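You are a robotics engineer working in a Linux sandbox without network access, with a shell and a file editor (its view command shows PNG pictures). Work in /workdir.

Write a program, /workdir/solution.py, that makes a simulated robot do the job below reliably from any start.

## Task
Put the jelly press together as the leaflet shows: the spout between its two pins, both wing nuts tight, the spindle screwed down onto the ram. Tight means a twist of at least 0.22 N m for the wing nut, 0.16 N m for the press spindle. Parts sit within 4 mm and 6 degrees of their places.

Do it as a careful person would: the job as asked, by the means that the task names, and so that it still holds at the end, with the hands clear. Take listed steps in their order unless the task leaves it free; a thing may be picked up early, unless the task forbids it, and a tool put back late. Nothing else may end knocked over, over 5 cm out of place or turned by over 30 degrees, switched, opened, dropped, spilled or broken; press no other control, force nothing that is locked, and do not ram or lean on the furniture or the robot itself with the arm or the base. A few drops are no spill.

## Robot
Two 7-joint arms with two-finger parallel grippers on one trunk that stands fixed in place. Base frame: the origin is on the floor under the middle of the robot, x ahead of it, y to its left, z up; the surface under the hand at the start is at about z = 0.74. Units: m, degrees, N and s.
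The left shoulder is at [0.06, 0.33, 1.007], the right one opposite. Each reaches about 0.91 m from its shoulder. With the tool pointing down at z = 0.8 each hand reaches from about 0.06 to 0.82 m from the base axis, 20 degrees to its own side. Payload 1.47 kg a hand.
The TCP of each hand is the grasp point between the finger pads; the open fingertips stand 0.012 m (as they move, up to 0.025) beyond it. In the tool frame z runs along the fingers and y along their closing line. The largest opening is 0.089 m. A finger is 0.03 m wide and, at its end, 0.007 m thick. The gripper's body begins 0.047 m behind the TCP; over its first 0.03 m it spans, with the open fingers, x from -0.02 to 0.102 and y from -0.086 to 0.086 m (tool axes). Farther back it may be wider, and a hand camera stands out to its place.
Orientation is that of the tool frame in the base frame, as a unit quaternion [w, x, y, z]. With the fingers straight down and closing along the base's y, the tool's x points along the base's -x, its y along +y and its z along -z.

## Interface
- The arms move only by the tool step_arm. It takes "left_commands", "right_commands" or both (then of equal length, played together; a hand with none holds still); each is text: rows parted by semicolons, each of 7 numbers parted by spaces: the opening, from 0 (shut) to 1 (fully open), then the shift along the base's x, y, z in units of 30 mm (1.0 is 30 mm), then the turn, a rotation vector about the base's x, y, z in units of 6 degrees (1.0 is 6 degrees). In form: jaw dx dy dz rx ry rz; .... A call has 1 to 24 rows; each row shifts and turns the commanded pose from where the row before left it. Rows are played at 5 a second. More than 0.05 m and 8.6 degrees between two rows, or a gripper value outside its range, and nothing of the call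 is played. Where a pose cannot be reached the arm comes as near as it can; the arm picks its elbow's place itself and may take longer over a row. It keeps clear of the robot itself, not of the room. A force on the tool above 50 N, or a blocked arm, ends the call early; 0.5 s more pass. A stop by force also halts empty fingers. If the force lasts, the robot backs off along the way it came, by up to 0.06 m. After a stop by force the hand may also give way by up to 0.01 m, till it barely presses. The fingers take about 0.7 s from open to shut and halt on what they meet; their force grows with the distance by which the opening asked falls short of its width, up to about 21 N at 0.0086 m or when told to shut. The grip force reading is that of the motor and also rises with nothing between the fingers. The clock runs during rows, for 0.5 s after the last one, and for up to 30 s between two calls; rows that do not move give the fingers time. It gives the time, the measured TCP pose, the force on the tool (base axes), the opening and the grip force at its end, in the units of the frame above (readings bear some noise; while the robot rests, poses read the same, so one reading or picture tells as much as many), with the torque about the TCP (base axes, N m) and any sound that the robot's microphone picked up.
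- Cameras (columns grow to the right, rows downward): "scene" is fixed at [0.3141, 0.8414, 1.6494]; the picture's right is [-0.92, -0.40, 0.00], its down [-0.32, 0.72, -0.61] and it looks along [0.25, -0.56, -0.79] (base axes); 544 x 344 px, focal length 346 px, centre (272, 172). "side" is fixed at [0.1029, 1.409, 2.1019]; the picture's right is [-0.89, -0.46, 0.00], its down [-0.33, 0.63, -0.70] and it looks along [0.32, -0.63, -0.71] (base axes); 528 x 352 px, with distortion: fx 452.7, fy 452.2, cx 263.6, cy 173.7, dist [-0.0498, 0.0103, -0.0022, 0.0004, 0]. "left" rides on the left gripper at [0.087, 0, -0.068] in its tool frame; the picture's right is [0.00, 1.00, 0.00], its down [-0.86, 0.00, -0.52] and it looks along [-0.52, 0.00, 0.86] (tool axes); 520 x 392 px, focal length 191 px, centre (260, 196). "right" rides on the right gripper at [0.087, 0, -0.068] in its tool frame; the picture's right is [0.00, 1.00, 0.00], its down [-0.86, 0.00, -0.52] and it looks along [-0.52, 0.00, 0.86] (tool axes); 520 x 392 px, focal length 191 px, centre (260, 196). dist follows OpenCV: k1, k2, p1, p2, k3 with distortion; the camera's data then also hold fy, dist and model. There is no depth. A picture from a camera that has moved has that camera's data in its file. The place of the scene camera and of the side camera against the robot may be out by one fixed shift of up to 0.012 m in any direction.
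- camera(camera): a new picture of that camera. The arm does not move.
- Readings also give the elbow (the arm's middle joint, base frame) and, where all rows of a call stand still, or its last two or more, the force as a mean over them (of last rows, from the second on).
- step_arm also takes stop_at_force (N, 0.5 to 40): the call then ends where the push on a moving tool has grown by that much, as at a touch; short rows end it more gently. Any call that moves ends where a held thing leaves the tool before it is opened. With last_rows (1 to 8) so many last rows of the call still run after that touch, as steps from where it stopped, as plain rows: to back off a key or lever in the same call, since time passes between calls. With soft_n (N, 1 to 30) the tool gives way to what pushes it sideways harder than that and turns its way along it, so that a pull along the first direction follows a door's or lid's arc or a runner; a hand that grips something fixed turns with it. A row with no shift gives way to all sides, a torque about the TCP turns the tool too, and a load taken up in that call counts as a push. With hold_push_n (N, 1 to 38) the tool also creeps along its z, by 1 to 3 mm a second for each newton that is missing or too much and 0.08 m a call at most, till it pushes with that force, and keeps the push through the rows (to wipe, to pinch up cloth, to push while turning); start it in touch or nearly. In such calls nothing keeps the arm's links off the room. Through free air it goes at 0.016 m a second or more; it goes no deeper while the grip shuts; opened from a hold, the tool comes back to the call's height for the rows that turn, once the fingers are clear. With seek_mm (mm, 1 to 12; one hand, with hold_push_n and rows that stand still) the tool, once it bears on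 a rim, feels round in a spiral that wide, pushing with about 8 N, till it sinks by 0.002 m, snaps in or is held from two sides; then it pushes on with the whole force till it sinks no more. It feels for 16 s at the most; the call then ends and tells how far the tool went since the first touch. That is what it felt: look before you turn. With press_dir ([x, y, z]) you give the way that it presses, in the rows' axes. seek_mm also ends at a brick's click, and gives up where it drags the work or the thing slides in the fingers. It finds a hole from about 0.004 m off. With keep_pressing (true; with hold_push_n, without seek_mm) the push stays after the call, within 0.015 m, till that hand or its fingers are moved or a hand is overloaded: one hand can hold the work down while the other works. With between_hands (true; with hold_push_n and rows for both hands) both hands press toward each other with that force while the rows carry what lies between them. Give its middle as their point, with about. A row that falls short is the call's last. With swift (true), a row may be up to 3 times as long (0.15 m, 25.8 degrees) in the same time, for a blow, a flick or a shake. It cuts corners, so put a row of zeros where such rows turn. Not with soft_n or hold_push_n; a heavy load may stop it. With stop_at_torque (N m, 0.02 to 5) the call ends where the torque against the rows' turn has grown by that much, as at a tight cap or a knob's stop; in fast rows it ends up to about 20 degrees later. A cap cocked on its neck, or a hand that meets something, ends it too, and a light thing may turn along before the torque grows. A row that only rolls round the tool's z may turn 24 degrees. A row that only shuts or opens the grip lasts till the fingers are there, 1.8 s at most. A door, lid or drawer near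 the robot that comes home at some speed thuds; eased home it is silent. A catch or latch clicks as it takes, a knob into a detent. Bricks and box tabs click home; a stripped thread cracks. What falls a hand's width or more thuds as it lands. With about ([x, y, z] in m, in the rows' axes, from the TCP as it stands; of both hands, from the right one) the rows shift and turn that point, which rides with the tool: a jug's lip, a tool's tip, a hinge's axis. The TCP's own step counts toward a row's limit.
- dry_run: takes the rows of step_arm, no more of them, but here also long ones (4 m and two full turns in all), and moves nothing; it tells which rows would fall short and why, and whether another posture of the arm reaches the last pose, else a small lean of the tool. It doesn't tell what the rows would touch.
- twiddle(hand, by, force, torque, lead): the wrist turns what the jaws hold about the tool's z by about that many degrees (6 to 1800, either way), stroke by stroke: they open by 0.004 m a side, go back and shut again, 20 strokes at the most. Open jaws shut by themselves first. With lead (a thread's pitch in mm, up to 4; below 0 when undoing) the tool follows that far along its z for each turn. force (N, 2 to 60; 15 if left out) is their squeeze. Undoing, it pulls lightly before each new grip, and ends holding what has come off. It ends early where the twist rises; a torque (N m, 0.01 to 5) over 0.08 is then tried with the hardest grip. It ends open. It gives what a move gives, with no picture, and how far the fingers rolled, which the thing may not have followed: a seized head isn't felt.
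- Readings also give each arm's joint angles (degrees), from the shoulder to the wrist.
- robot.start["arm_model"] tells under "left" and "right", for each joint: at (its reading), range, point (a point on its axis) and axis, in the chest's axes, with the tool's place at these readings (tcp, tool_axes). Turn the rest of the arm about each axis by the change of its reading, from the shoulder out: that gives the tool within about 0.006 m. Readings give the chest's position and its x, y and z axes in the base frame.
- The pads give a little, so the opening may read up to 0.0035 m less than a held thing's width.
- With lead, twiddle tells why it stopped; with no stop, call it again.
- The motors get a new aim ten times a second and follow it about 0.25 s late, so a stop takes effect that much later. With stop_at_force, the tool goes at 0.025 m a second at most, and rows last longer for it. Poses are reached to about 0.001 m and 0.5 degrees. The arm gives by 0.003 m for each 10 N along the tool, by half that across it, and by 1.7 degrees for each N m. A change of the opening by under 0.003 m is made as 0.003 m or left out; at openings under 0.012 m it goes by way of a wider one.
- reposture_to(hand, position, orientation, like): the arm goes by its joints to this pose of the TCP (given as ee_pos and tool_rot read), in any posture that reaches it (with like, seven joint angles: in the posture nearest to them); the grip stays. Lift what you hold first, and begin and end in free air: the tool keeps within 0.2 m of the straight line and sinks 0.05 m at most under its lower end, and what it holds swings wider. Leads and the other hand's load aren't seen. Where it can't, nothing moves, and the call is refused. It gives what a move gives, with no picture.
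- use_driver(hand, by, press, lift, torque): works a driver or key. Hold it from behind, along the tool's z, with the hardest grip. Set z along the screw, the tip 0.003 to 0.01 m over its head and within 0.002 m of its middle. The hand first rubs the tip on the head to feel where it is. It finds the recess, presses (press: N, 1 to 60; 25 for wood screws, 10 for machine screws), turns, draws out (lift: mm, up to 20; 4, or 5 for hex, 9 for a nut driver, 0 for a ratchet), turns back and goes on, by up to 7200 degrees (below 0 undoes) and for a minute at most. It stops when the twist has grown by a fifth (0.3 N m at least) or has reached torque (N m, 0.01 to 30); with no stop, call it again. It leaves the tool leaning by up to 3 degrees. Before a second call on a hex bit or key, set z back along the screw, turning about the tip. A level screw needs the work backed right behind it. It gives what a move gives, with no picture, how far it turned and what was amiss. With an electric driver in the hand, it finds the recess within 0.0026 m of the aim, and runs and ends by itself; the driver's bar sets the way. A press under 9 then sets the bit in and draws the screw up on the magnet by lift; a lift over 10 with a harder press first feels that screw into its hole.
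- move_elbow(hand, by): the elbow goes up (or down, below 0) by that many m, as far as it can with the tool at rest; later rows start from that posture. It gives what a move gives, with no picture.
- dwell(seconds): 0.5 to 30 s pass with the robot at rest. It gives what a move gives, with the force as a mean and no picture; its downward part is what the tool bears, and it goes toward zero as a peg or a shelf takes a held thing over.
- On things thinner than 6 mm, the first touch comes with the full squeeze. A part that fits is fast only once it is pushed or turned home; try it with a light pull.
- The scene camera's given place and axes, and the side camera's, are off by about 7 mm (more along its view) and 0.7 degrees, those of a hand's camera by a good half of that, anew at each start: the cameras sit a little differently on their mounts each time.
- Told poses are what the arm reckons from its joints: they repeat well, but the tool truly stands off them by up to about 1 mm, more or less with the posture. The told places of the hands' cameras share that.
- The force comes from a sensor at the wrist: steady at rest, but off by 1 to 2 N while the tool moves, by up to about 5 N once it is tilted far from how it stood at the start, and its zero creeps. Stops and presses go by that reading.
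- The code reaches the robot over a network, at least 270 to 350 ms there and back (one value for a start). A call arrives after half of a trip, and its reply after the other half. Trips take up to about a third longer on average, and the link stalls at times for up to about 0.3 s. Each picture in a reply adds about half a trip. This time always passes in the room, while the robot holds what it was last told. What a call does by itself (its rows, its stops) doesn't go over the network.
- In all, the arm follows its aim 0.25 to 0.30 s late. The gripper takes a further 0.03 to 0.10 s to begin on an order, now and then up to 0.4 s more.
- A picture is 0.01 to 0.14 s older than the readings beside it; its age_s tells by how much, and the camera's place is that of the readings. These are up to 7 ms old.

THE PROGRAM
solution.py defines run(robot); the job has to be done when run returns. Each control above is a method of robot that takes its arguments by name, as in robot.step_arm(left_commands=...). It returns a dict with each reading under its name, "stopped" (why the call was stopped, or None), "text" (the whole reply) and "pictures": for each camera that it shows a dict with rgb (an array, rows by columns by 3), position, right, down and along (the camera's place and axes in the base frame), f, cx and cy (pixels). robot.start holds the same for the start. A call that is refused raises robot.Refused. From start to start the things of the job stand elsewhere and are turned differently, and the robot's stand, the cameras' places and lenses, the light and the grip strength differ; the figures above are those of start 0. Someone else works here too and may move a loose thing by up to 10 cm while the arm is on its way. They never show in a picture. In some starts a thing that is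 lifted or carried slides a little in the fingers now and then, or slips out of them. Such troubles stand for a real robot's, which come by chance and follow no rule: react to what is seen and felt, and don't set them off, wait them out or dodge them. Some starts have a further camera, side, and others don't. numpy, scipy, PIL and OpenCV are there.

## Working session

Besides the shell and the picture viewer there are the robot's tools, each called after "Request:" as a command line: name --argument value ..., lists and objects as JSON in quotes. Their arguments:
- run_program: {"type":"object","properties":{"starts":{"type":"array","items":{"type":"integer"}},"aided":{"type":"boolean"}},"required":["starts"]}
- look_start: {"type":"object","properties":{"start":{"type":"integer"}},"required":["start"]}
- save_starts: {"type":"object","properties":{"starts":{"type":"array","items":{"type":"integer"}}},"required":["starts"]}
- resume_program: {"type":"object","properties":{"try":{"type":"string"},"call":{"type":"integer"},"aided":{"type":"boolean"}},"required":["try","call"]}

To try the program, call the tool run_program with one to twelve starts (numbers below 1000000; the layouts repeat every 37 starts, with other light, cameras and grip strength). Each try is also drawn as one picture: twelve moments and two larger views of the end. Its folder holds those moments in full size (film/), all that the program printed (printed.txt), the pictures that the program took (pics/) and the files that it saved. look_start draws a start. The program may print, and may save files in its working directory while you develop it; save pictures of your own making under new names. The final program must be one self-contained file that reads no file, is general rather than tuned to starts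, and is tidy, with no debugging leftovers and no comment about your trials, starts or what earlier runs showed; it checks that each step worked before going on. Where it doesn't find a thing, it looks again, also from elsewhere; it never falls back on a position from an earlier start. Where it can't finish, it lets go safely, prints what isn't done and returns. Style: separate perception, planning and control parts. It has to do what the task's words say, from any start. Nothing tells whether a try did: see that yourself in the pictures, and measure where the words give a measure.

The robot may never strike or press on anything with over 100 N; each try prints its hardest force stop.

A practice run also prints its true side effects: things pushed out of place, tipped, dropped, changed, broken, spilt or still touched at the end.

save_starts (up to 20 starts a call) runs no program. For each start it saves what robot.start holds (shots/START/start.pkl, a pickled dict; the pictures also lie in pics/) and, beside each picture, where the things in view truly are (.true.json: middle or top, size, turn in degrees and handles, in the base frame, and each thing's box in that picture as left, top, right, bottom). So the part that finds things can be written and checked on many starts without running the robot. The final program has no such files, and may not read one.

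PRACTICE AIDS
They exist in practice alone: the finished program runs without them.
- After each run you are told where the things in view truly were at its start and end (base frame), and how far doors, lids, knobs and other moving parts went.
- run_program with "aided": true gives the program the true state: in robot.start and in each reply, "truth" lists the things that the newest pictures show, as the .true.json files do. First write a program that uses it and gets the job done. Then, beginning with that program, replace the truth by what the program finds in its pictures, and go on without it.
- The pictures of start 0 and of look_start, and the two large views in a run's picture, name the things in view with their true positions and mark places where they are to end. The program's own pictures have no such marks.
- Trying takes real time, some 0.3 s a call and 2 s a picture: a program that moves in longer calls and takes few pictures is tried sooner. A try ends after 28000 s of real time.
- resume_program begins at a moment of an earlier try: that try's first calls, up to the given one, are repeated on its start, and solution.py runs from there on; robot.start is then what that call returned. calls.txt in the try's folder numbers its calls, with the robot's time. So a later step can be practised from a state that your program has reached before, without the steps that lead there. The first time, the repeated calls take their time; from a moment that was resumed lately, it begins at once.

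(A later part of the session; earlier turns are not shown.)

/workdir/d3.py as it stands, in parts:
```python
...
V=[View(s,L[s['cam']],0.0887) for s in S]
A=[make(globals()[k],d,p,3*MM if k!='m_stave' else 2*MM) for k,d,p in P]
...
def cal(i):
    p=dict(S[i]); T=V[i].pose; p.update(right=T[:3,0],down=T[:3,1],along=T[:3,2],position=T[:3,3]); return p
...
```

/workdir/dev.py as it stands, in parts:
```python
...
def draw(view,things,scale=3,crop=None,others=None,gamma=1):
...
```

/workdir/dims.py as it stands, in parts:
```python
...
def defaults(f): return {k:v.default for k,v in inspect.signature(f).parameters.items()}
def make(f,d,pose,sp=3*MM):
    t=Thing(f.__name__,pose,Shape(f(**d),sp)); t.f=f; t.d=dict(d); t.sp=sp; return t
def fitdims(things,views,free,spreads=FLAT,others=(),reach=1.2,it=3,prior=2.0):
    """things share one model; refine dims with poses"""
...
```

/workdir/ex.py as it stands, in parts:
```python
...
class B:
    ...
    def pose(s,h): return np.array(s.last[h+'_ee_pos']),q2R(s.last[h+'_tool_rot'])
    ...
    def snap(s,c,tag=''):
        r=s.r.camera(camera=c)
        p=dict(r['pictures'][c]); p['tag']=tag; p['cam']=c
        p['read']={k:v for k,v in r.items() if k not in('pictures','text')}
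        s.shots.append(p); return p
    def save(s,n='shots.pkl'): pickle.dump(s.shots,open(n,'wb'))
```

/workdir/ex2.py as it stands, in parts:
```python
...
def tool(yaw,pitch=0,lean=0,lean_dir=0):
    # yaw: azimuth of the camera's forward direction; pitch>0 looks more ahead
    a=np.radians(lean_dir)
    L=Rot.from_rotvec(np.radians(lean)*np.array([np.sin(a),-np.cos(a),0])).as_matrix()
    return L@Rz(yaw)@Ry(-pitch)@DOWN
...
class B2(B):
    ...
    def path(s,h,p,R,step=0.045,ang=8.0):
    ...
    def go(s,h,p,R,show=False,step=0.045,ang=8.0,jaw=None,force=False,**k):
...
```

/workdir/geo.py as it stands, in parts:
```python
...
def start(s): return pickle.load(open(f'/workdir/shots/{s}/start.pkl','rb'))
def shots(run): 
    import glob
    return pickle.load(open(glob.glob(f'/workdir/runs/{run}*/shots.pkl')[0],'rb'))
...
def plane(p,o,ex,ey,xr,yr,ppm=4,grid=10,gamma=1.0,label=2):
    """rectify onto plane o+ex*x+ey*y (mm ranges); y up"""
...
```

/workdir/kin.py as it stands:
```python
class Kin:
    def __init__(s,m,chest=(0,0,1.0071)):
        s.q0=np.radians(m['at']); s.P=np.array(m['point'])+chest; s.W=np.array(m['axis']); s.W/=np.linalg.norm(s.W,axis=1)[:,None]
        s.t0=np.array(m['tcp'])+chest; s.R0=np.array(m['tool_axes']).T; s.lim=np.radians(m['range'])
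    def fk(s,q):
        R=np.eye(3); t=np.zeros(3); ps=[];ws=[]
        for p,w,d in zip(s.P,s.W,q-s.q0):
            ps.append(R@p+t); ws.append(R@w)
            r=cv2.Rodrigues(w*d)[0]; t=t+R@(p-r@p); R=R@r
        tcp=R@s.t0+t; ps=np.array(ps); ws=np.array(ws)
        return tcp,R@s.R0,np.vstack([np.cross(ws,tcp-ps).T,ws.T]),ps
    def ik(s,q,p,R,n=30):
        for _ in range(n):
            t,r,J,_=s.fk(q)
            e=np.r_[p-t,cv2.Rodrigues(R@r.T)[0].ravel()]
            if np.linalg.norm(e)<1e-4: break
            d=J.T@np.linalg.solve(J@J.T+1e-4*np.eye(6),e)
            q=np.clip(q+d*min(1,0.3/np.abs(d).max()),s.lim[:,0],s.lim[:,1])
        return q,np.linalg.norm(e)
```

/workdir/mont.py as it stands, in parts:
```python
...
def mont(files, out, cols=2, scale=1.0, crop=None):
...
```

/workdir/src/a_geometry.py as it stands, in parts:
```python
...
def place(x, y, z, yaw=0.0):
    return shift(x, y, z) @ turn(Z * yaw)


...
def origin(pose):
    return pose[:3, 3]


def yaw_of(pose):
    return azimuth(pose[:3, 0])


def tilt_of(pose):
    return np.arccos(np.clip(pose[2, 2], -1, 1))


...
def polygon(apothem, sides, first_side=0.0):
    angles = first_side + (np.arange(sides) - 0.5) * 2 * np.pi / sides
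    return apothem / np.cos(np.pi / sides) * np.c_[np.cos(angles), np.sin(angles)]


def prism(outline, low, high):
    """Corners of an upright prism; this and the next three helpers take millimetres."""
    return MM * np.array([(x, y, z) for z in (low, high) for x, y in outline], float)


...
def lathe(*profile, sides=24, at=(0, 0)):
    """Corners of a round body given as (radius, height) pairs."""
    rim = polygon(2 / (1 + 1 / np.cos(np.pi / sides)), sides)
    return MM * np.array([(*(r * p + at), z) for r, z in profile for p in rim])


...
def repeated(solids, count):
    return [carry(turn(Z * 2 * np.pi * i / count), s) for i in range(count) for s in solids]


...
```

View /workdir/v/a.png

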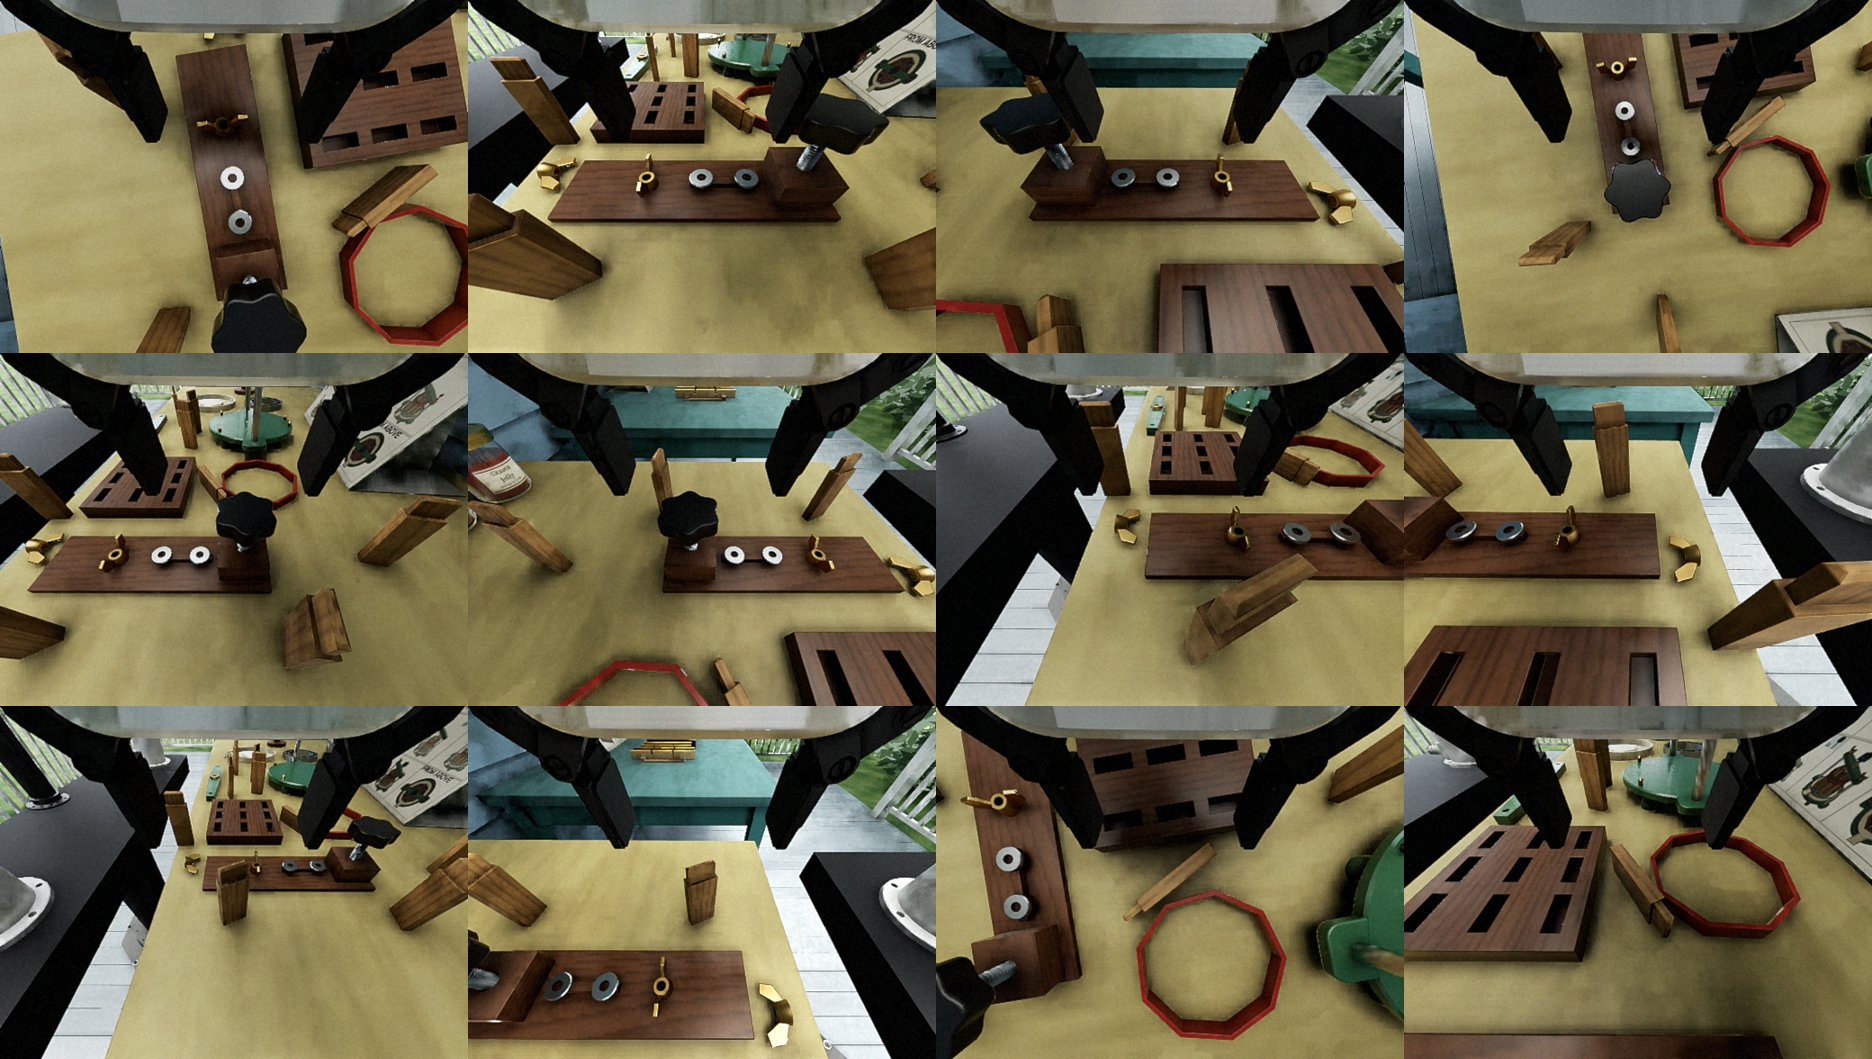

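```bash
cd /workdir; cat > d4.py <<'E'
from d3 import *
mont([plane(cal(18),[0.45,-0.25,0.746],[1,0,0],[0,1,0],(-140,140),(-50,50),4,10,0.7),
plane(cal(22),[0.45,-0.25,0.746],[1,0,0],[0,1,0],(-140,140),(-50,50),4,10,0.7),
plane(cal(20),[0.45,-0.25,0.746],[1,0,0],[0,1,0],(-140,140),(-50,50),4,10,0.7),
plane(cal(31),[0.42,-0.10,0.76],[1,0,0],[0,1,0],(-100,100),(-90,90),3,10,0.7),
plane(cal(33),[0.42,-0.10,0.76],[1,0,0],[0,1,0],(-100,100),(-90,90),3,10,0.7),
plane(cal(24),[0.42,-0.10,0.76],[1,0,0],[0,1,0],(-100,100),(-90,90),3,10,0.7),
][:3],'v/a.png',1)
mont([plane(cal(i),[0.42,-0.10,0.76],[1,0,0],[0,1,0],(-100,100),(-90,90),3,10,0.7) for i in (31,32,33,25,28,18)],'v/b.png',3)
E
python d4.py
```

```text
(no output)
```

View /workdir/v/a.png

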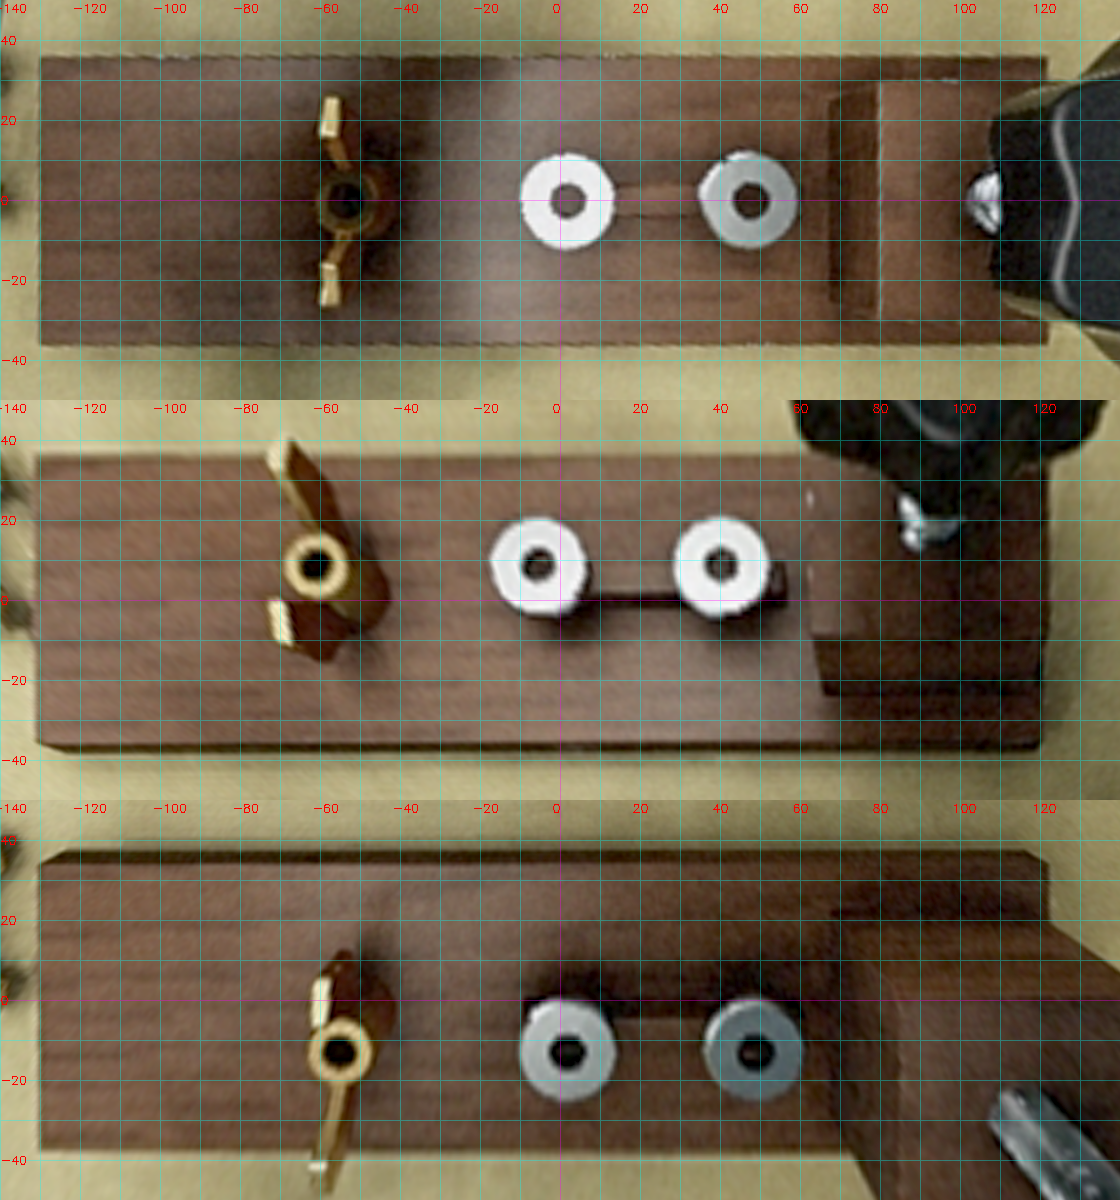

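View /workdir/v/b.png

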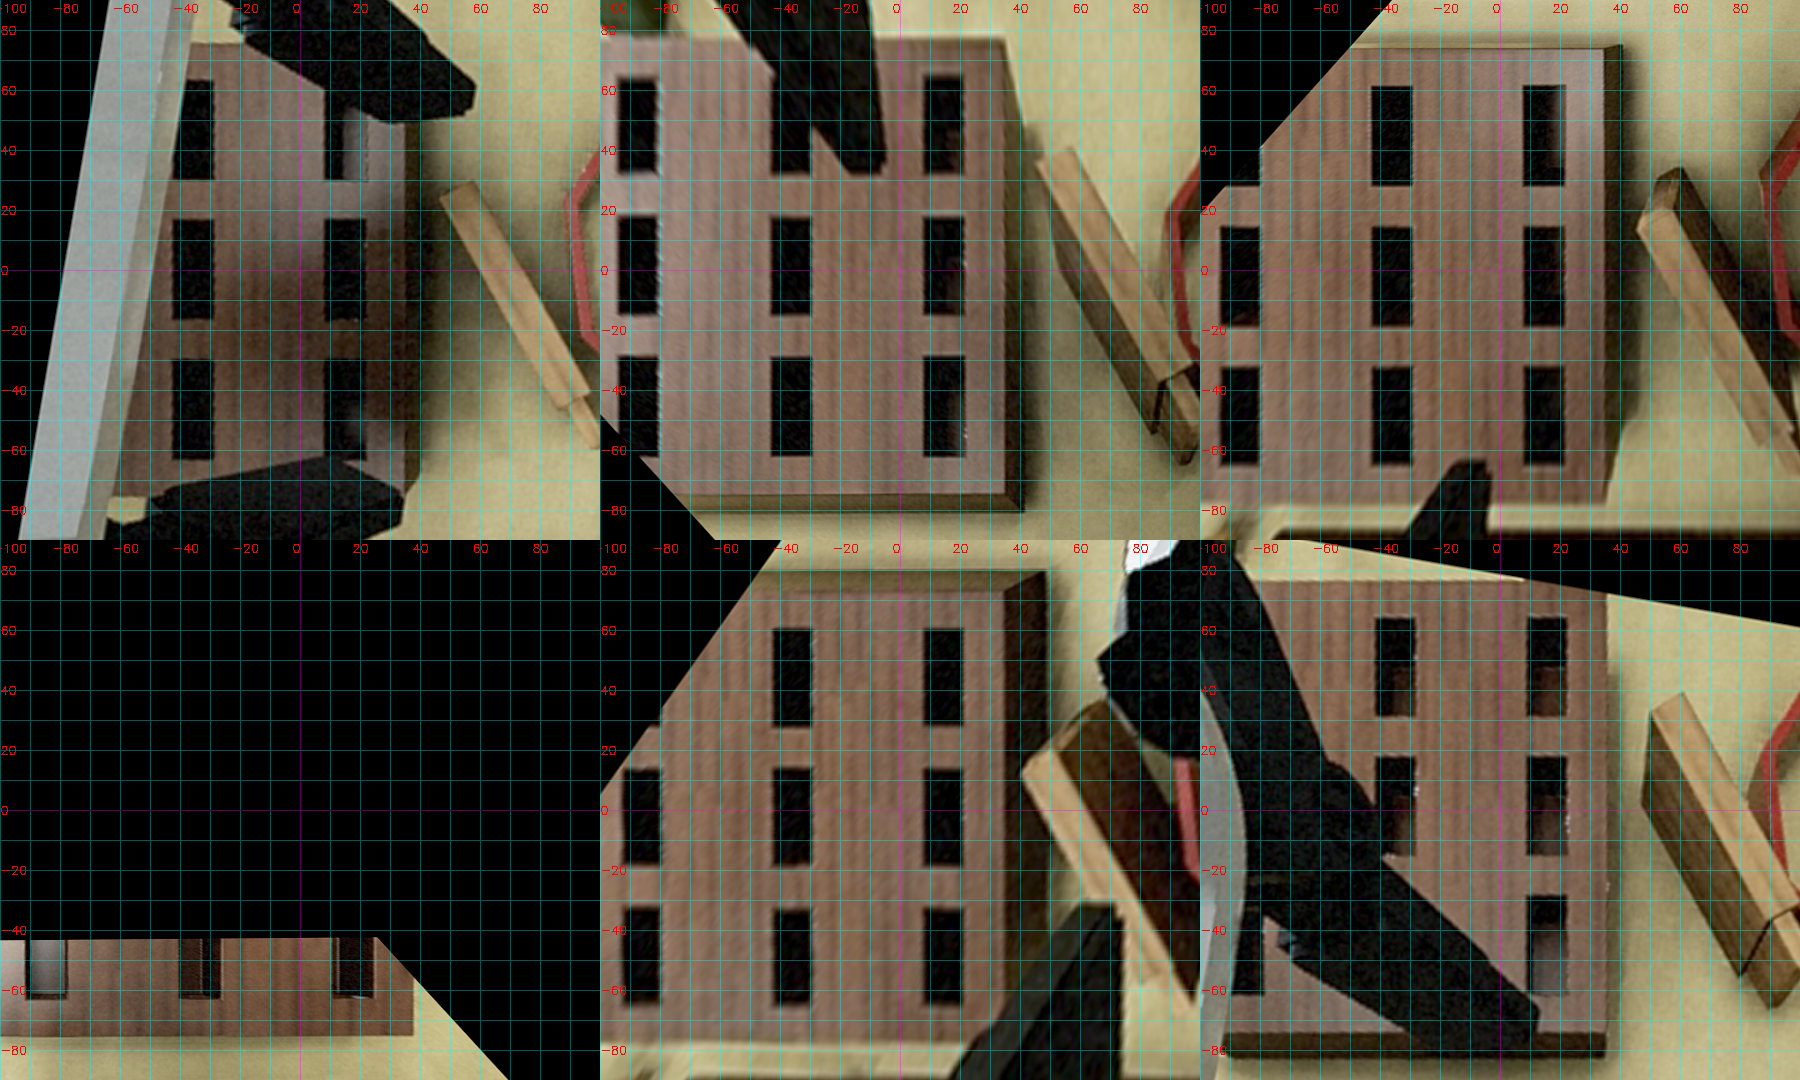

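```bash
cd /workdir; cat >> pm.py <<'E'
def m_board(L=125,w=36,h=6,bx=97,bw=25,bh=31,r0=-4,r1=60,rw=4,rh=16,hr=7):
    return [box((-L,L),(-w,w),(0,h)),box((bx-bw,bx+bw),(-bw,bw),(h,bh)),box((r0,r1),(-rw,rw),(h,rh))]
def m_rack(L=70,W=75,h=22,px=50,py=46,sx=6.75,sy=16.5):
    xs=[-L,-px-sx,-px+sx,-sx,sx,px-sx,px+sx,L]; ys=[-W,-py-sy,-py+sy,-sy,sy,py-sy,py+sy,W]
    return [box(xs[i:i+2],(-W,W),(0,h)) for i in range(0,8,2)]+[box(xs[i:i+2],ys[j:j+2],(0,h)) for i in range(1,7,2) for j in range(0,8,2)]
def m_nut(rb=9,rt=7.5,h=14,ri=4,t=2,r0=7,z0=3,r1=20,z1=12,r2=22,z2=23,r3=14,z3=25,r4=6,z4=13):
    n=12; a,b,c=polygon(ri,n),polygon(rb,n),polygon(rt,n)
    hub=[MM*np.array([(*p[j],z) for p,z in((a,0),(a,h),(b,0),(c,h)) for j in(i-1,i)]) for i in range(n)]
    return hub+[MM*np.array([(k*r,y,z) for r,z in((r0,z0),(r1,z1),(r2,z2),(r3,z3),(r4,z4)) for y in(-t,t)]) for k in(1,-1)]
def m_spindle(sr=6,sl=63,R=25,rv=21,kh=16,wt=4):
    lobe=[(0,0),(rv*np.cos(30*DEG),-rv/2),(R,-wt),(R,wt),(rv*np.cos(30*DEG),rv/2)]
    return [lathe((sr,0),(sr,sl),sides=12)]+repeated([prism(lobe,sl,sl+kh)],6)
E
cat > d4.py <<'E'
from d3 import *
VV=V[18:]
board=make(m_board,defaults(m_board),place(0.446,-0.25,0.74,0))
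rack=make(m_rack,defaults(m_rack),place(0.385,-0.10,0.74,0))
nut=make(m_nut,defaults(m_nut),place(0.400,-0.25,0.746,90*DEG),1.5*MM)
w1=make(m_washer,defaults(m_washer),place(0.451,-0.25,0.756),1.5*MM); w2=make(m_washer,defaults(m_washer),place(0.494,-0.25,0.756),1.5*MM); w2.shape=w1.shape
sp=make(m_spindle,defaults(m_spindle),place(0.542,-0.25,0.746,30*DEG),2*MM)
B=A+[board,rack,nut,w1,w2,sp]
if __name__=='__main__':
  for v in V: v.rgb=v.rgb**1.3
  fit([board,rack,nut],VV,others=B); fit([w1,w2],VV,ROUND+[0,0,.003,0,0,0],others=B); fit([sp],VV,FLAT+[0,0,.01,0,0,0],others=B)
  for reach in(2.5,1.2):
    fitdims([board],VV,['L','w','h','bx','bw','bh','r0','r1','rw','rh'],others=B,reach=reach)
    fitdims([rack],VV,list(rack.d),others=B,reach=reach)
    fitdims([nut],VV,list(nut.d),others=B,reach=reach*0.7)
    fitdims([w1,w2],VV,list(w1.d),spreads=ROUND,others=B,reach=reach*0.7)
    fitdims([sp],VV,list(sp.d),others=B,reach=reach,spreads=FLAT+[0,0,0,.03,.03,0])
  for t in B[-6:]: print(t.kind,origin(t.pose),yaw_of(t.pose)/DEG,tilt_of(t.pose)/DEG)
  pickle.dump([(t.kind,t.d,t.pose) for t in B[-6:]],open('d4.pkl','wb'))
  mont([draw(V[i],[t],6,(t.middle,220),B,0.5) for t,I in((nut,(18,19,24,25)),(sp,(19,21,22,29))) for i in I],'v/a.png',4)
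E
python d4.py
```

```text
m_board L=124.71(0.06) w=35.65(0.02) h=8.13(0.04) bx=95.35(0.08) bw=25.01(0.04) bh=33.75(0.14) r0=-4.62(0.20) r1=59.65(0.22) rw=3.68(0.07) rh=16.37(0.13) mad 0.38
m_rack L=69.81(0.04) W=74.75(0.03) h=21.88(0.03) px=50.07(0.03) py=46.01(0.05) sx=6.96(0.03) sy=16.63(0.04) mad 0.26
m_nut rb=9.28(2.00) rt=6.87(0.08) h=14.20(0.10) ri=4.10(0.09) t=1.64(0.04) r0=6.75(1.73) z0=3.38(1.11) r1=20.88(0.22) z1=11.60(0.36) r2=22.30(0.13) z2=23.08(0.17) r3=14.33(0.14) z3=24.58(0.16) r4=6.25(1.14) z4=12.83(1.65) mad 0.29
m_washer ri=4.24(0.05) ro=10.66(0.03) h=3.92(0.05) mad 0.41
m_spindle sr=5.77(0.06) sl=64.11(0.07) R=25.78(0.07) rv=21.17(0.09) kh=14.66(0.08) wt=3.20(0.11) mad 0.46
m_board L=124.73(0.06) w=35.61(0.02) h=8.12(0.04) bx=95.10(0.09) bw=24.86(0.05) bh=34.58(0.15) r0=-4.67(0.21) r1=59.78(0.29) rw=3.61(0.08) rh=16.31(0.15) mad 0.34
m_rack L=69.81(0.04) W=74.76(0.04) h=21.89(0.03) px=50.08(0.04) py=45.98(0.06) sx=6.96(0.03) sy=16.59(0.05) mad 0.25
m_nut rb=9.28(2.00) rt=6.83(0.09) h=14.21(0.11) ri=4.10(0.10) t=1.61(0.05) r0=6.61(1.76) z0=3.63(1.08) r1=20.97(0.25) z1=11.54(0.41) r2=22.43(0.15) z2=23.19(0.19) r3=14.35(0.17) z3=24.56(0.20) r4=6.20(1.16) z4=12.87(1.65) mad 0.27
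m_washer ri=4.19(0.06) ro=10.60(0.04) h=3.98(0.06) mad 0.34
m_spindle sr=5.76(0.08) sl=64.13(0.08) R=25.88(0.08) rv=21.17(0.10) kh=14.51(0.10) wt=3.05(0.14) mad 0.4
m_board [ 0.4458 -0.2502  0.74  ] 0.08649839131459648 0.0
m_rack [ 0.3855 -0.1005  0.74  ] 0.03140523818095292 0.0
m_nut [ 0.4006 -0.2503  0.746 ] 90.25514709603627 0.0
m_washer [ 0.4516 -0.2503  0.7562] 0.0 0.0
m_washer [ 0.4935 -0.2503  0.7563] 0.0 0.0
m_spindle [ 0.5408 -0.2499  0.7471] 30.17493634035637 0.27867083343525595
```

View /workdir/v/a.png

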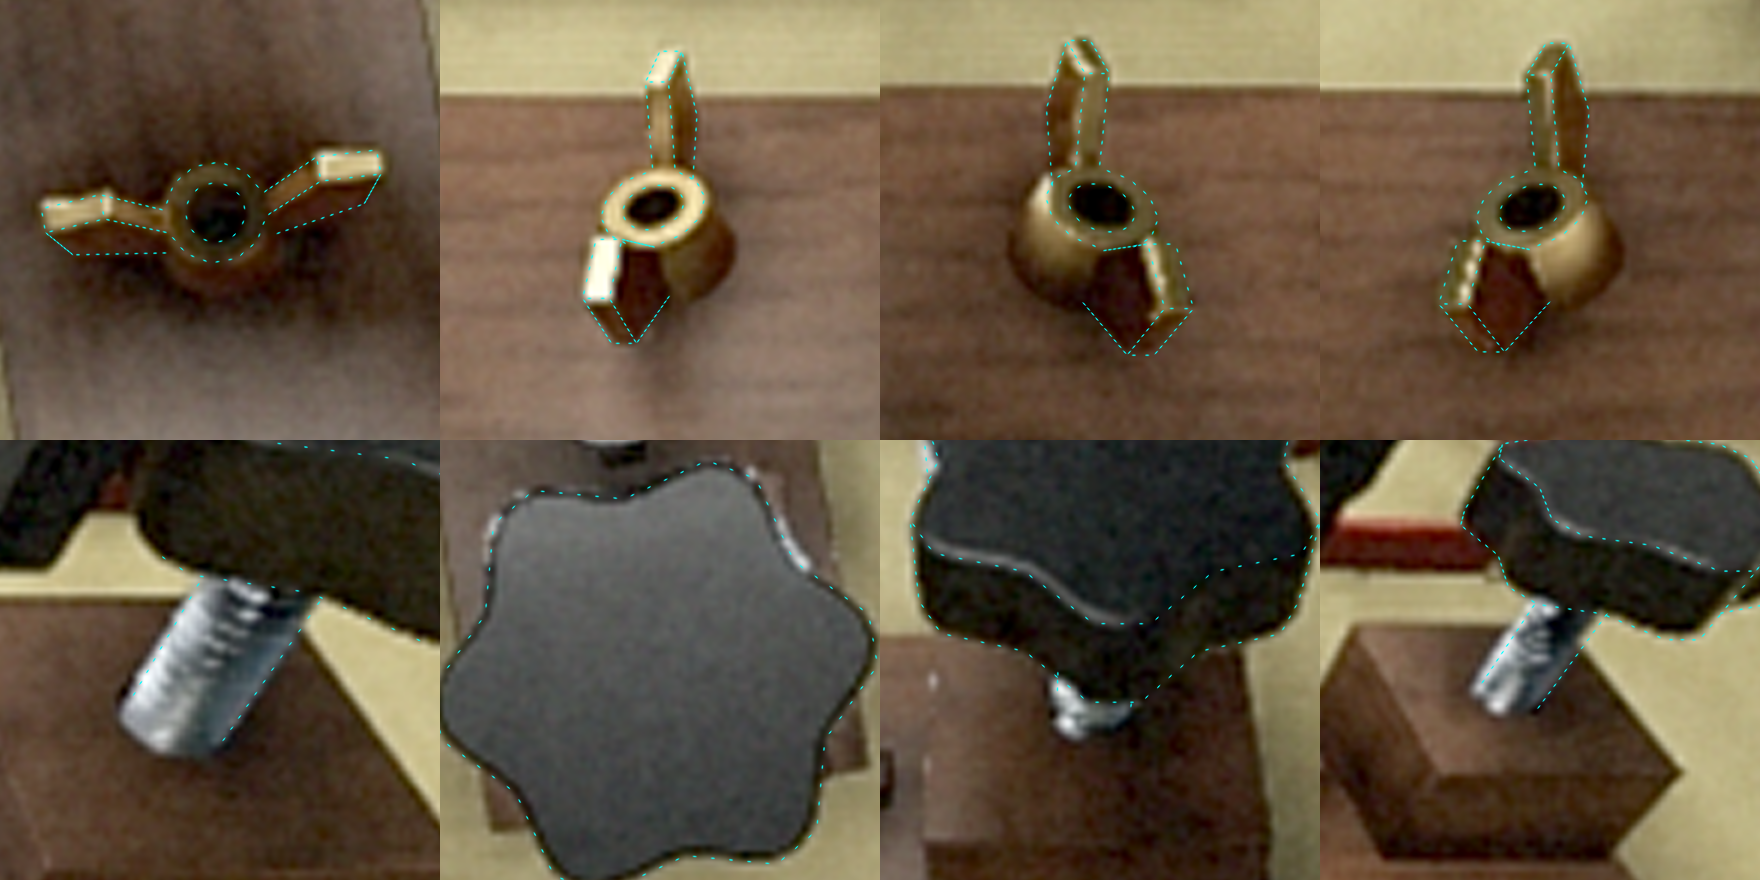

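```bash
cd /workdir; python -c "
from geo import *
s=start(0)
import pprint
for h in ('left','right'):
  for k,v in s['arm_model'][h].items(): print(h,k,v)
print({k:v for k,v in s.items() if k not in ('pictures','arm_model','text')})
for i in range(0,37,3):
  s=start(i); print(i,s['left_ee_pos'],s['right_ee_pos'],s['left_joint angles'],s['right_joint angles'],s['chest position'],s['arm_model']['left']['point'][1],s['arm_model']['right']['point'][1])
"; python - <<'E'
import pickle,sys
sys.path.insert(0,'/workdir')
import os; os.chdir('/workdir')
from d3 import *
for t in A[:7]: print(t.kind,{k:round(v,1) for k,v in t.d.items()})
E
```

```text
left at [60.94, -22.18, -22.03, 118.59, -8.27, 82.2, -138.59]
left range [[-175.0, 175.0], [-116.0, 118.0], [-175.0, 175.0], [-3.0, 181.0], [-175.0, 175.0], [-95.0, 178.0], [-175.0, 175.0]]
left point [[0.06, 0.33, 0.0], [0.06, 0.33, 0.0], [0.0063, 0.4267, 0.2713], [0.0454, 0.3969, 0.2897], [0.3146, 0.1733, 0.3192], [0.3146, 0.1733, 0.3192], [0.3715, 0.123, 0.2222]]
left axis [[0.0, 0.0, -1.0], [0.8741, 0.4858, 0.0], [0.1834, -0.33, -0.926], [0.6415, 0.7539, -0.1416], [-0.7418, 0.6567, 0.1358], [0.663, 0.7487, 0.0008], [-0.0005, -0.0007, 1.0]]
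left slides [False, False, False, False, False, False, False]
left tcp [0.3716, 0.1231, 0.0724]
left tool_axes [[-1.0, 0.0019, -0.0005], [0.0019, 1.0, 0.0007], [0.0005, 0.0007, -1.0]]
right at [81.84, -28.73, -46.58, 114.36, -20.36, 86.38, -139.59]
right range [[-175.0, 175.0], [-116.0, 118.0], [-175.0, 175.0], [-3.0, 181.0], [-175.0, 175.0], [-95.0, 178.0], [-175.0, 175.0]]
right point [[0.06, -0.33, 0.0], [0.06, -0.33, 0.0], [0.04, -0.4694, 0.2569], [0.0822, -0.4435, 0.2743], [0.3638, -0.2402, 0.326], [0.3638, -0.2402, 0.326], [0.4218, -0.1907, 0.2292]]
right axis [[0.0, 0.0, 1.0], [-0.9899, 0.142, 0.0], [-0.0683, -0.4759, 0.8769], [-0.5899, 0.7281, 0.3492], [0.7611, 0.6458, -0.0606], [-0.6469, 0.7626, 0.002], [0.0006, 0.0032, -1.0]]
right slides [False, False, False, False, False, False, False]
right tcp [0.4219, -0.1902, 0.0794]
right tool_axes [[-1.0, 0.0018, -0.0006], [0.0018, 1.0, 0.0032], [0.0006, 0.0032, -1.0]]
{'stopped': None, 'clock': 0.0, 'left_ee_pos': [0.3717, 0.123, 1.0794], 'left_tool_rot': [0.0, 0.001, 1.0, 0.0], 'left_contact_force': [0.0, 0.0, 0.0], 'left_ft_torque': [0.0, 0.0, 0.0], 'left_grip_width': 0.0888, 'left_grasp_force': 0.0, 'left_joint angles': [60.9, -22.2, -22.0, 118.6, -8.3, 82.2, -138.6], 'left_elbow': [0.045, 0.397, 1.2971], 'right_ee_pos': [0.4217, -0.1905, 1.0864], 'right_tool_rot': [0.0, 0.001, 1.0, 0.002], 'right_contact_force': [0.0, 0.0, 0.0], 'right_ft_torque': [0.0, 0.0, 0.0], 'right_grip_width': 0.0888, 'right_grasp_force': 0.0, 'right_joint angles': [81.8, -28.7, -46.6, 114.4, -20.4, 86.4, -139.6], 'right_elbow': [0.0821, -0.4441, 1.281], 'chest position': [-0.0001, -0.0, 1.0071], 'chest axes': [[1.0, -0.0002, 0.0], [0.0002, 1.0, 0.0], [0.0, 0.0, 1.0]]}
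0 [0.3717, 0.123, 1.0794] [0.4217, -0.1905, 1.0864] [60.9, -22.2, -22.0, 118.6, -8.3, 82.2, -138.6] [81.8, -28.7, -46.6, 114.4, -20.4, 86.4, -139.6] [-0.0001, -0.0, 1.0071] [0.06, 0.33, 0.0] [0.06, -0.33, 0.0]
3 [0.348, 0.181, 1.1112] [0.3819, -0.087, 1.0673] [62.4, -32.9, -24.3, 120.0, -12.9, 90.5, -138.3] [45.6, -14.9, -7.4, 115.8, -1.9, 79.0, -141.2] [0.0001, 0.0001, 1.0071] [0.06, 0.33, 0.0] [0.06, -0.33, 0.0]
6 [0.3655, 0.2839, 1.1108] [0.3717, -0.1224, 1.0855] [62.6, -42.4, -33.7, 121.3, -22.1, 95.5, -145.8] [60.6, -21.9, -21.7, 117.4, -7.9, 83.1, -138.7] [-0.0, -0.0002, 1.0071] [0.06, 0.33, 0.0] [0.06, -0.33, 0.0]
9 [0.4419, 0.1375, 1.0606] [0.3594, -0.1552, 1.087] [52.5, -11.0, -23.3, 112.3, -4.4, 77.9, -149.4] [58.3, -27.8, -21.2, 121.5, -9.8, 84.7, -139.7] [-0.0002, 0.0001, 1.007] [0.06, 0.33, 0.0] [0.06, -0.33, 0.0]
12 [0.4389, 0.1476, 1.0128] [0.3486, -0.178, 1.1016] [39.9, -11.2, -13.1, 121.0, -2.7, 70.0, -152.0] [62.6, -32.9, -24.5, 121.5, -12.9, 89.0, -138.0] [0.0001, -0.0001, 1.0071] [0.06, 0.33, 0.0] [0.06, -0.33, 0.0]
15 [0.4389, 0.1477, 1.0452] [0.4169, -0.2012, 1.0617] [40.2, -11.7, -13.1, 116.2, -2.8, 75.3, -151.8] [80.5, -31.6, -46.6, 119.8, -22.6, 83.6, -138.8] [0.0002, -0.0, 1.0071] [0.06, 0.33, 0.0] [0.06, -0.33, 0.0]
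18 [0.3931, 0.2442, 1.0868] [0.4491, -0.112, 1.0316] [83.1, -44.3, -44.8, 120.1, -29.7, 93.9, -134.6] [33.2, -6.3, -3.7, 113.2, -0.5, 73.1, -150.3] [-0.0001, -0.0001, 1.007] [0.06, 0.33, 0.0] [0.06, -0.33, 0.0]
21 [0.3743, 0.115, 1.0842] [0.4079, -0.219, 1.0781] [60.7, -20.6, -21.4, 116.7, -7.4, 82.6, -138.6] [78.1, -34.6, -44.1, 119.2, -23.4, 87.3, -139.3] [0.0001, -0.0, 1.007] [0.06, 0.33, 0.0] [0.06, -0.33, 0.0]
24 [0.4589, 0.2278, 1.0018] [0.4409, -0.1414, 1.0428] [79.0, -24.2, -56.1, 123.4, -21.0, 71.9, -147.9] [83.3, -17.3, -49.9, 115.3, -13.6, 76.5, -142.0] [-0.0002, -0.0001, 1.007] [0.06, 0.33, 0.0] [0.06, -0.33, 0.0]
27 [0.3849, 0.0723, 1.0529] [0.3917, -0.2461, 1.0748] [39.8, -12.5, -1.3, 116.0, -0.3, 76.6, -141.3] [75.5, -40.8, -42.3, 123.0, -26.1, 89.6, -138.9] [-0.0001, -0.0, 1.007] [0.06, 0.33, 0.0] [0.06, -0.33, 0.0]
30 [0.4177, 0.331, 1.0274] [0.3829, -0.0827, 1.1025] [73.1, -47.9, -52.3, 127.3, -36.0, 87.2, -146.0] [44.5, -13.6, -6.0, 108.9, -1.5, 84.6, -141.2] [0.0001, 0.0, 1.0072] [0.06, 0.33, 0.0] [0.06, -0.33, 0.0]
33 [0.3711, 0.1249, 1.0819] [0.409, -0.2173, 1.0475] [61.0, -22.4, -22.1, 118.3, -8.3, 82.7, -138.6] [78.5, -35.2, -46.0, 124.0, -24.9, 82.8, -138.4] [-0.0, 0.0, 1.0071] [0.06, 0.33, 0.0] [0.06, -0.33, 0.0]
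36 [0.4351, 0.1587, 1.0292] [0.3923, -0.2455, 1.1103] [39.8, -13.2, -13.7, 120.2, -3.3, 72.6, -152.6] [76.7, -39.1, -41.1, 116.5, -24.7, 94.6, -139.5] [-0.0001, -0.0001, 1.0069] [0.06, 0.33, 0.0] [0.06, -0.33, 0.0]
m_ring {'ai': np.float64(43.9), 'ao': np.float64(68.1), 's0': np.float64(49.9), 's1': np.float64(62.2), 'sw': np.float64(15.7), 'h': np.float64(17.7), 'fl': np.float64(4.5)}
m_pan {'ri': np.float64(87.9), 'ro': np.float64(92.3), 'rb': np.float64(85.8), 'rbi': np.float64(81.0), 'h': np.float64(19.0), 'fl': 4, 'ab': np.float64(40.4), 'hb': np.float64(12.0), 'sl': np.float64(121.7), 'wi': np.float64(15.7), 'wo': np.float64(18.8), 'hs': np.float64(15.5), 'ft': 3}
m_hoop {'ai': np.float64(60.0), 'ao': np.float64(64.3), 'h': np.float64(15.9)}
m_stand {'r': np.float64(104.2), 'lo': np.float64(20.2), 'top': np.float64(32.1), 'px': np.float64(112.1), 'pr': np.float64(7.3), 'ph': np.float64(158.7), 'sr': np.float64(3.4), 'sh': 190, 'ex': np.float64(135.7), 'ew': np.float64(24.3), 'ec': np.float64(13.8), 'p1x': np.float64(24.1), 'p1y': np.float64(95.4), 'p2x': np.float64(62.6), 'p2y': np.float64(-74.1), 'pinr': np.float64(2.9), 'pinh': np.float64(6.5), 'pint': np.float64(10.9), 'elo': np.float64(20.7)}
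m_yoke {'L': np.float64(127.6), 'w0': np.float64(17.2), 'w1': np.float64(10.7), 'xk': 20, 'h': np.float64(15.6), 'hx': np.float64(112.0), 'hr': np.float64(4.8), 'br': np.float64(13.4), 'bi': np.float64(5.8), 'bh': np.float64(22.2)}
m_ram {'r': np.float64(47.4), 'h': np.float64(15.0), 'sr': np.float64(15.3), 'cr': np.float64(16.0), 'ch': np.float64(89.7), 'top': np.float64(95.5)}
m_stave {'w': np.float64(15.3), 't': np.float64(5.9), 'hb': np.float64(77.5), 'tw': np.float64(13.4), 'tt': np.float64(3.1), 'hc': np.float64(93.2), 'cw': np.float64(12.2), 'ct': np.float64(1.6), 'top': np.float64(95.6)}
```

```bash
cd /workdir; python -c "
from geo import *; from mont import mont
S=shots('007')
mont([S[i]['rgb'][::-1,::-1,::-1].copy() for i in range(8)],'v/a.png',4,0.9)
"
```

```text
(no output)
```

View /workdir/v/a.png

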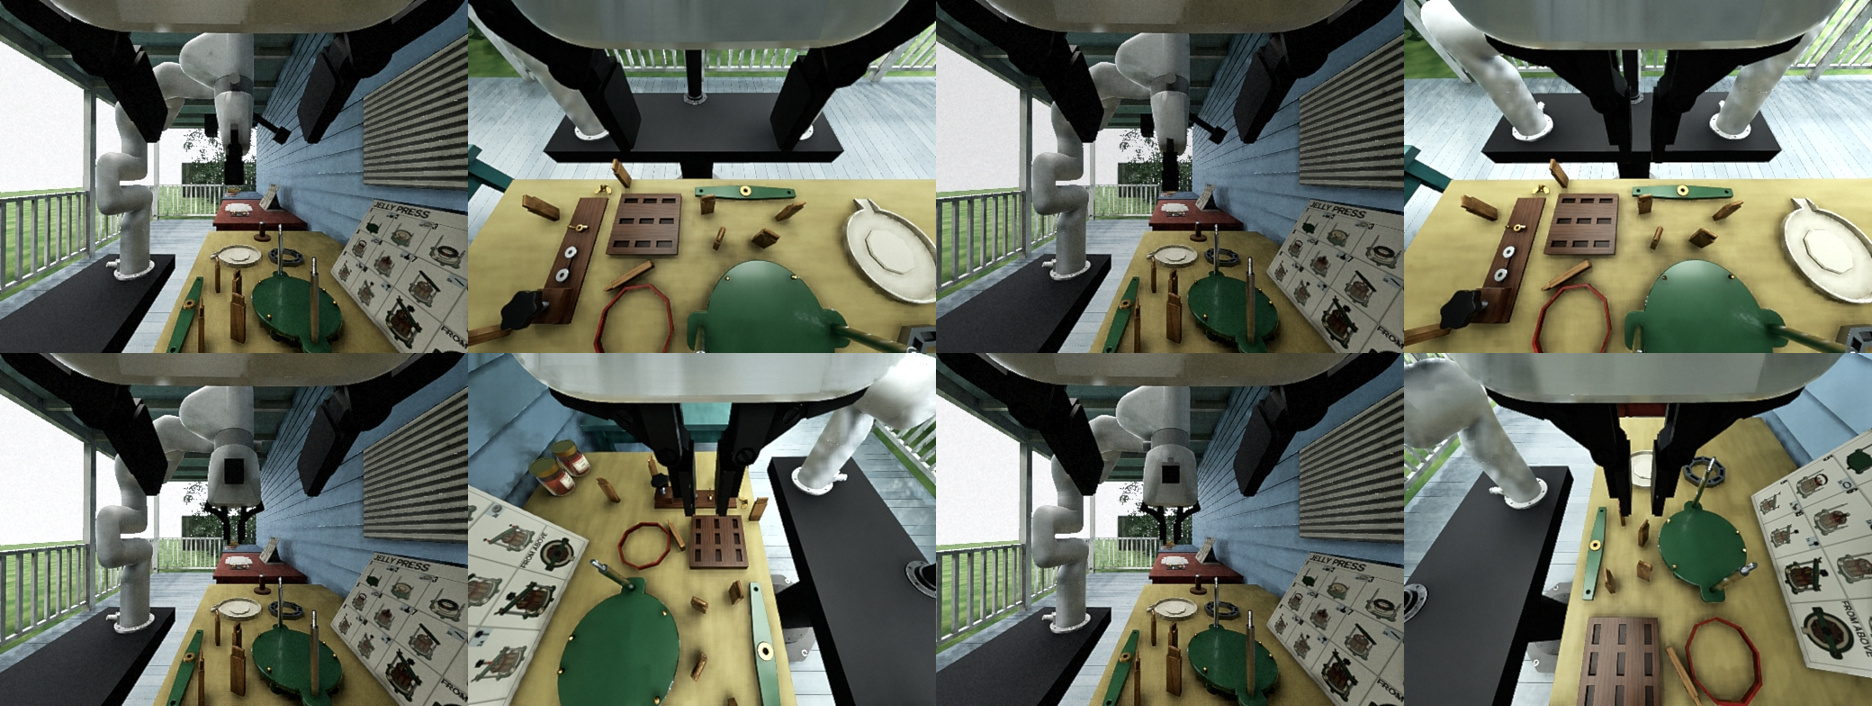

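```bash
cd /workdir; cat > sol_a.py <<'E'
def run(robot):
    b=B2(robot)
    for h in ('left','right'):
        p=dict(robot.start['pictures'][h]); p['cam']=h; p['tag']='start'; b.shots.append(p)
    P=[(0.42,0.14,75),(0.42,0.48,50),(0.22,0.68,100),(0.50,0.72,235),(0.66,0.48,160),(0.62,0.30,265),(0.62,0.08,200)]
    for h in ('left','right'):
        p,R=b.pose(h); b.go(h,[p[0],p[1],1.06],R)
    b.go('right',[0.33,-0.42,1.06],tool(-75))
    for h,s in (('left',1),('right',-1)):
        for x,y,a in P:
            if b.go(h,[x,s*y,1.06],tool(s*a)): b.snap(h)
        b.go(h,[0.33,s*0.50,1.06],tool(s*180))
    b.save()
E
cat ex.py ex2.py kin.py sol_a.py | sed "s/^        print(h,np.round(p,3),'err'.*/        if np.linalg.norm(p1-p)>0.004: print('short',h,p,p1)/" > solution.py; grep -n "short" solution.py
```

```text
73:        if np.linalg.norm(p1-p)>0.004: print('short',h,p,p1)
```

Request:
run_program --starts '[74,88]'

```text
start 74: the program ran to its end; ended at 70 s after 33 calls; force stops 0; side effects: none; picture: runs/008_start74/film.png
truly, at the start (base frame, m): jelly press stand middle [0.703, 0.205, 0.835], turned -10.0 degrees; juice pan middle [0.55, 0.505, 0.75], turned 171.0 degrees; socket ring middle [0.797, 0.439, 0.749], turned 174.0 degrees; oak stave middle [0.504, 0.053, 0.787], turned 27.0 degrees; oak stave middle [0.442, 0.063, 0.787], turned 38.0 degrees; oak stave middle [0.793, -0.153, 0.787], turned -117.0 degrees; oak stave middle [0.441, -0.061, 0.787], turned -76.0 degrees; oak stave middle [0.454, 0.175, 0.787], turned -98.0 degrees; oak stave middle [0.5, -0.167, 0.787], turned 179.0 degrees; oak stave middle [0.555, -0.16, 0.787], turned -168.0 degrees; oak stave middle [0.629, -0.044, 0.787], turned 80.0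 degrees; oak stave middle [0.681, -0.136, 0.787], turned 104.0 degrees; basket hoop middle [0.741, -0.021, 0.748], turned -97.0 degrees; wooden ram middle [0.852, 0.636, 0.788], turned -161.0 degrees; press yoke middle [0.504, 0.225, 0.751], turned -94.0 degrees; thick washer middle [0.608, -0.244, 0.758], turned -80.0 degrees
truly, at the end (base frame, m): jelly press stand middle [0.703, 0.205, 0.835], turned -10.0 degrees; juice pan middle [0.55, 0.505, 0.75], turned 171.0 degrees; socket ring middle [0.797, 0.439, 0.749], turned 174.0 degrees; oak stave middle [0.504, 0.053, 0.787], turned 27.0 degrees; oak stave middle [0.442, 0.063, 0.787], turned 38.0 degrees; oak stave middle [0.793, -0.153, 0.787], turned -117.0 degrees; oak stave middle [0.441, -0.061, 0.787], turned -76.0 degrees; oak stave middle [0.454, 0.175, 0.787], turned -98.0 degrees; oak stave middle [0.5, -0.167, 0.787], turned 179.0 degrees; oak stave middle [0.555, -0.16, 0.787], turned -168.0 degrees; oak stave middle [0.629, -0.044, 0.787], turned 80.0 degrees; oak stave middle [0.681, -0.136, 0.787], turned 104.0 degrees; basket hoop middle [0.741, -0.021, 0.748], turned -97.0 degrees; wooden ram middle [0.852, 0.636, 0.788], turned -161.0 degrees; press yoke middle [0.504, 0.225, 0.751], turned -94.0 degrees; thick washer middle [0.608, -0.244, 0.758], turned -80.0 degrees

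start 88: the program ran to its end; ended at 75 s after 34 calls; force stops 0; side effects: none; picture: runs/008_start88/film.png
truly, at the start (base frame, m): jelly press stand middle [0.462, 0.587, 0.835], turned 45.0 degrees; juice pan middle [0.106, 0.764, 0.75], turned -51.0 degrees; socket ring middle [0.373, 0.791, 0.749], turned 135.0 degrees; oak stave middle [0.712, 0.128, 0.787], turned 164.0 degrees; oak stave middle [0.548, 0.439, 0.787], turned -43.0 degrees; oak stave middle [0.385, 0.366, 0.787], turned -48.0 degrees; oak stave middle [0.407, 0.398, 0.787], turned 164.0 degrees; oak stave middle [0.837, 0.332, 0.787], turned -98.0 degrees; oak stave middle [0.671, 0.084, 0.787], turned 98.0 degrees; oak stave middle [0.519, 0.178, 0.787], turned 157.0 degrees; oak stave middle [0.628, 0.357, 0.787], turned 14.0 degrees; oak stave middle [0.831, 0.469, 0.787], turned -14.0 degrees; basket hoop middle [0.668, 0.494, 0.748], turned -152.0 degrees; wooden ram middle [0.298, 1.013, 0.788], turned -13.0 degrees; press yoke middle [0.254, 0.481, 0.751], turned 145.0 degrees; thick washer middle [0.672, 0.248, 0.758], turned -45.0 degrees
truly, at the end (base frame, m): jelly press stand middle [0.462, 0.587, 0.835], turned 45.0 degrees; juice pan middle [0.106, 0.764, 0.75], turned -51.0 degrees; socket ring middle [0.373, 0.791, 0.749], turned 135.0 degrees; oak stave middle [0.712, 0.128, 0.787], turned 164.0 degrees; oak stave middle [0.548, 0.439, 0.787], turned -43.0 degrees; oak stave middle [0.385, 0.366, 0.787], turned -48.0 degrees; oak stave middle [0.407, 0.398, 0.787], turned 164.0 degrees; oak stave middle [0.837, 0.332, 0.787], turned -98.0 degrees; oak stave middle [0.671, 0.084, 0.787], turned 98.0 degrees; oak stave middle [0.519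, 0.178, 0.787], turned 157.0 degrees; oak stave middle [0.628, 0.357, 0.787], turned 14.0 degrees; oak stave middle [0.831, 0.469, 0.787], turned -14.0 degrees; basket hoop middle [0.668, 0.494, 0.748], turned -152.0 degrees; wooden ram middle [0.298, 1.013, 0.788], turned -13.0 degrees; press yoke middle [0.254, 0.481, 0.751], turned 145.0 degrees; thick washer middle [0.672, 0.248, 0.758], turned -45.0 degrees
```

```bash
cd /workdir; cat runs/008_start74/printed.txt; python -c "
from geo import *; from mont import mont
S=shots('008_start74')
mont([s['rgb'][::-1,::-1,::-1].copy() for s in S],'v/a.png',4,0.9)
"
```

```text
(no output)
```

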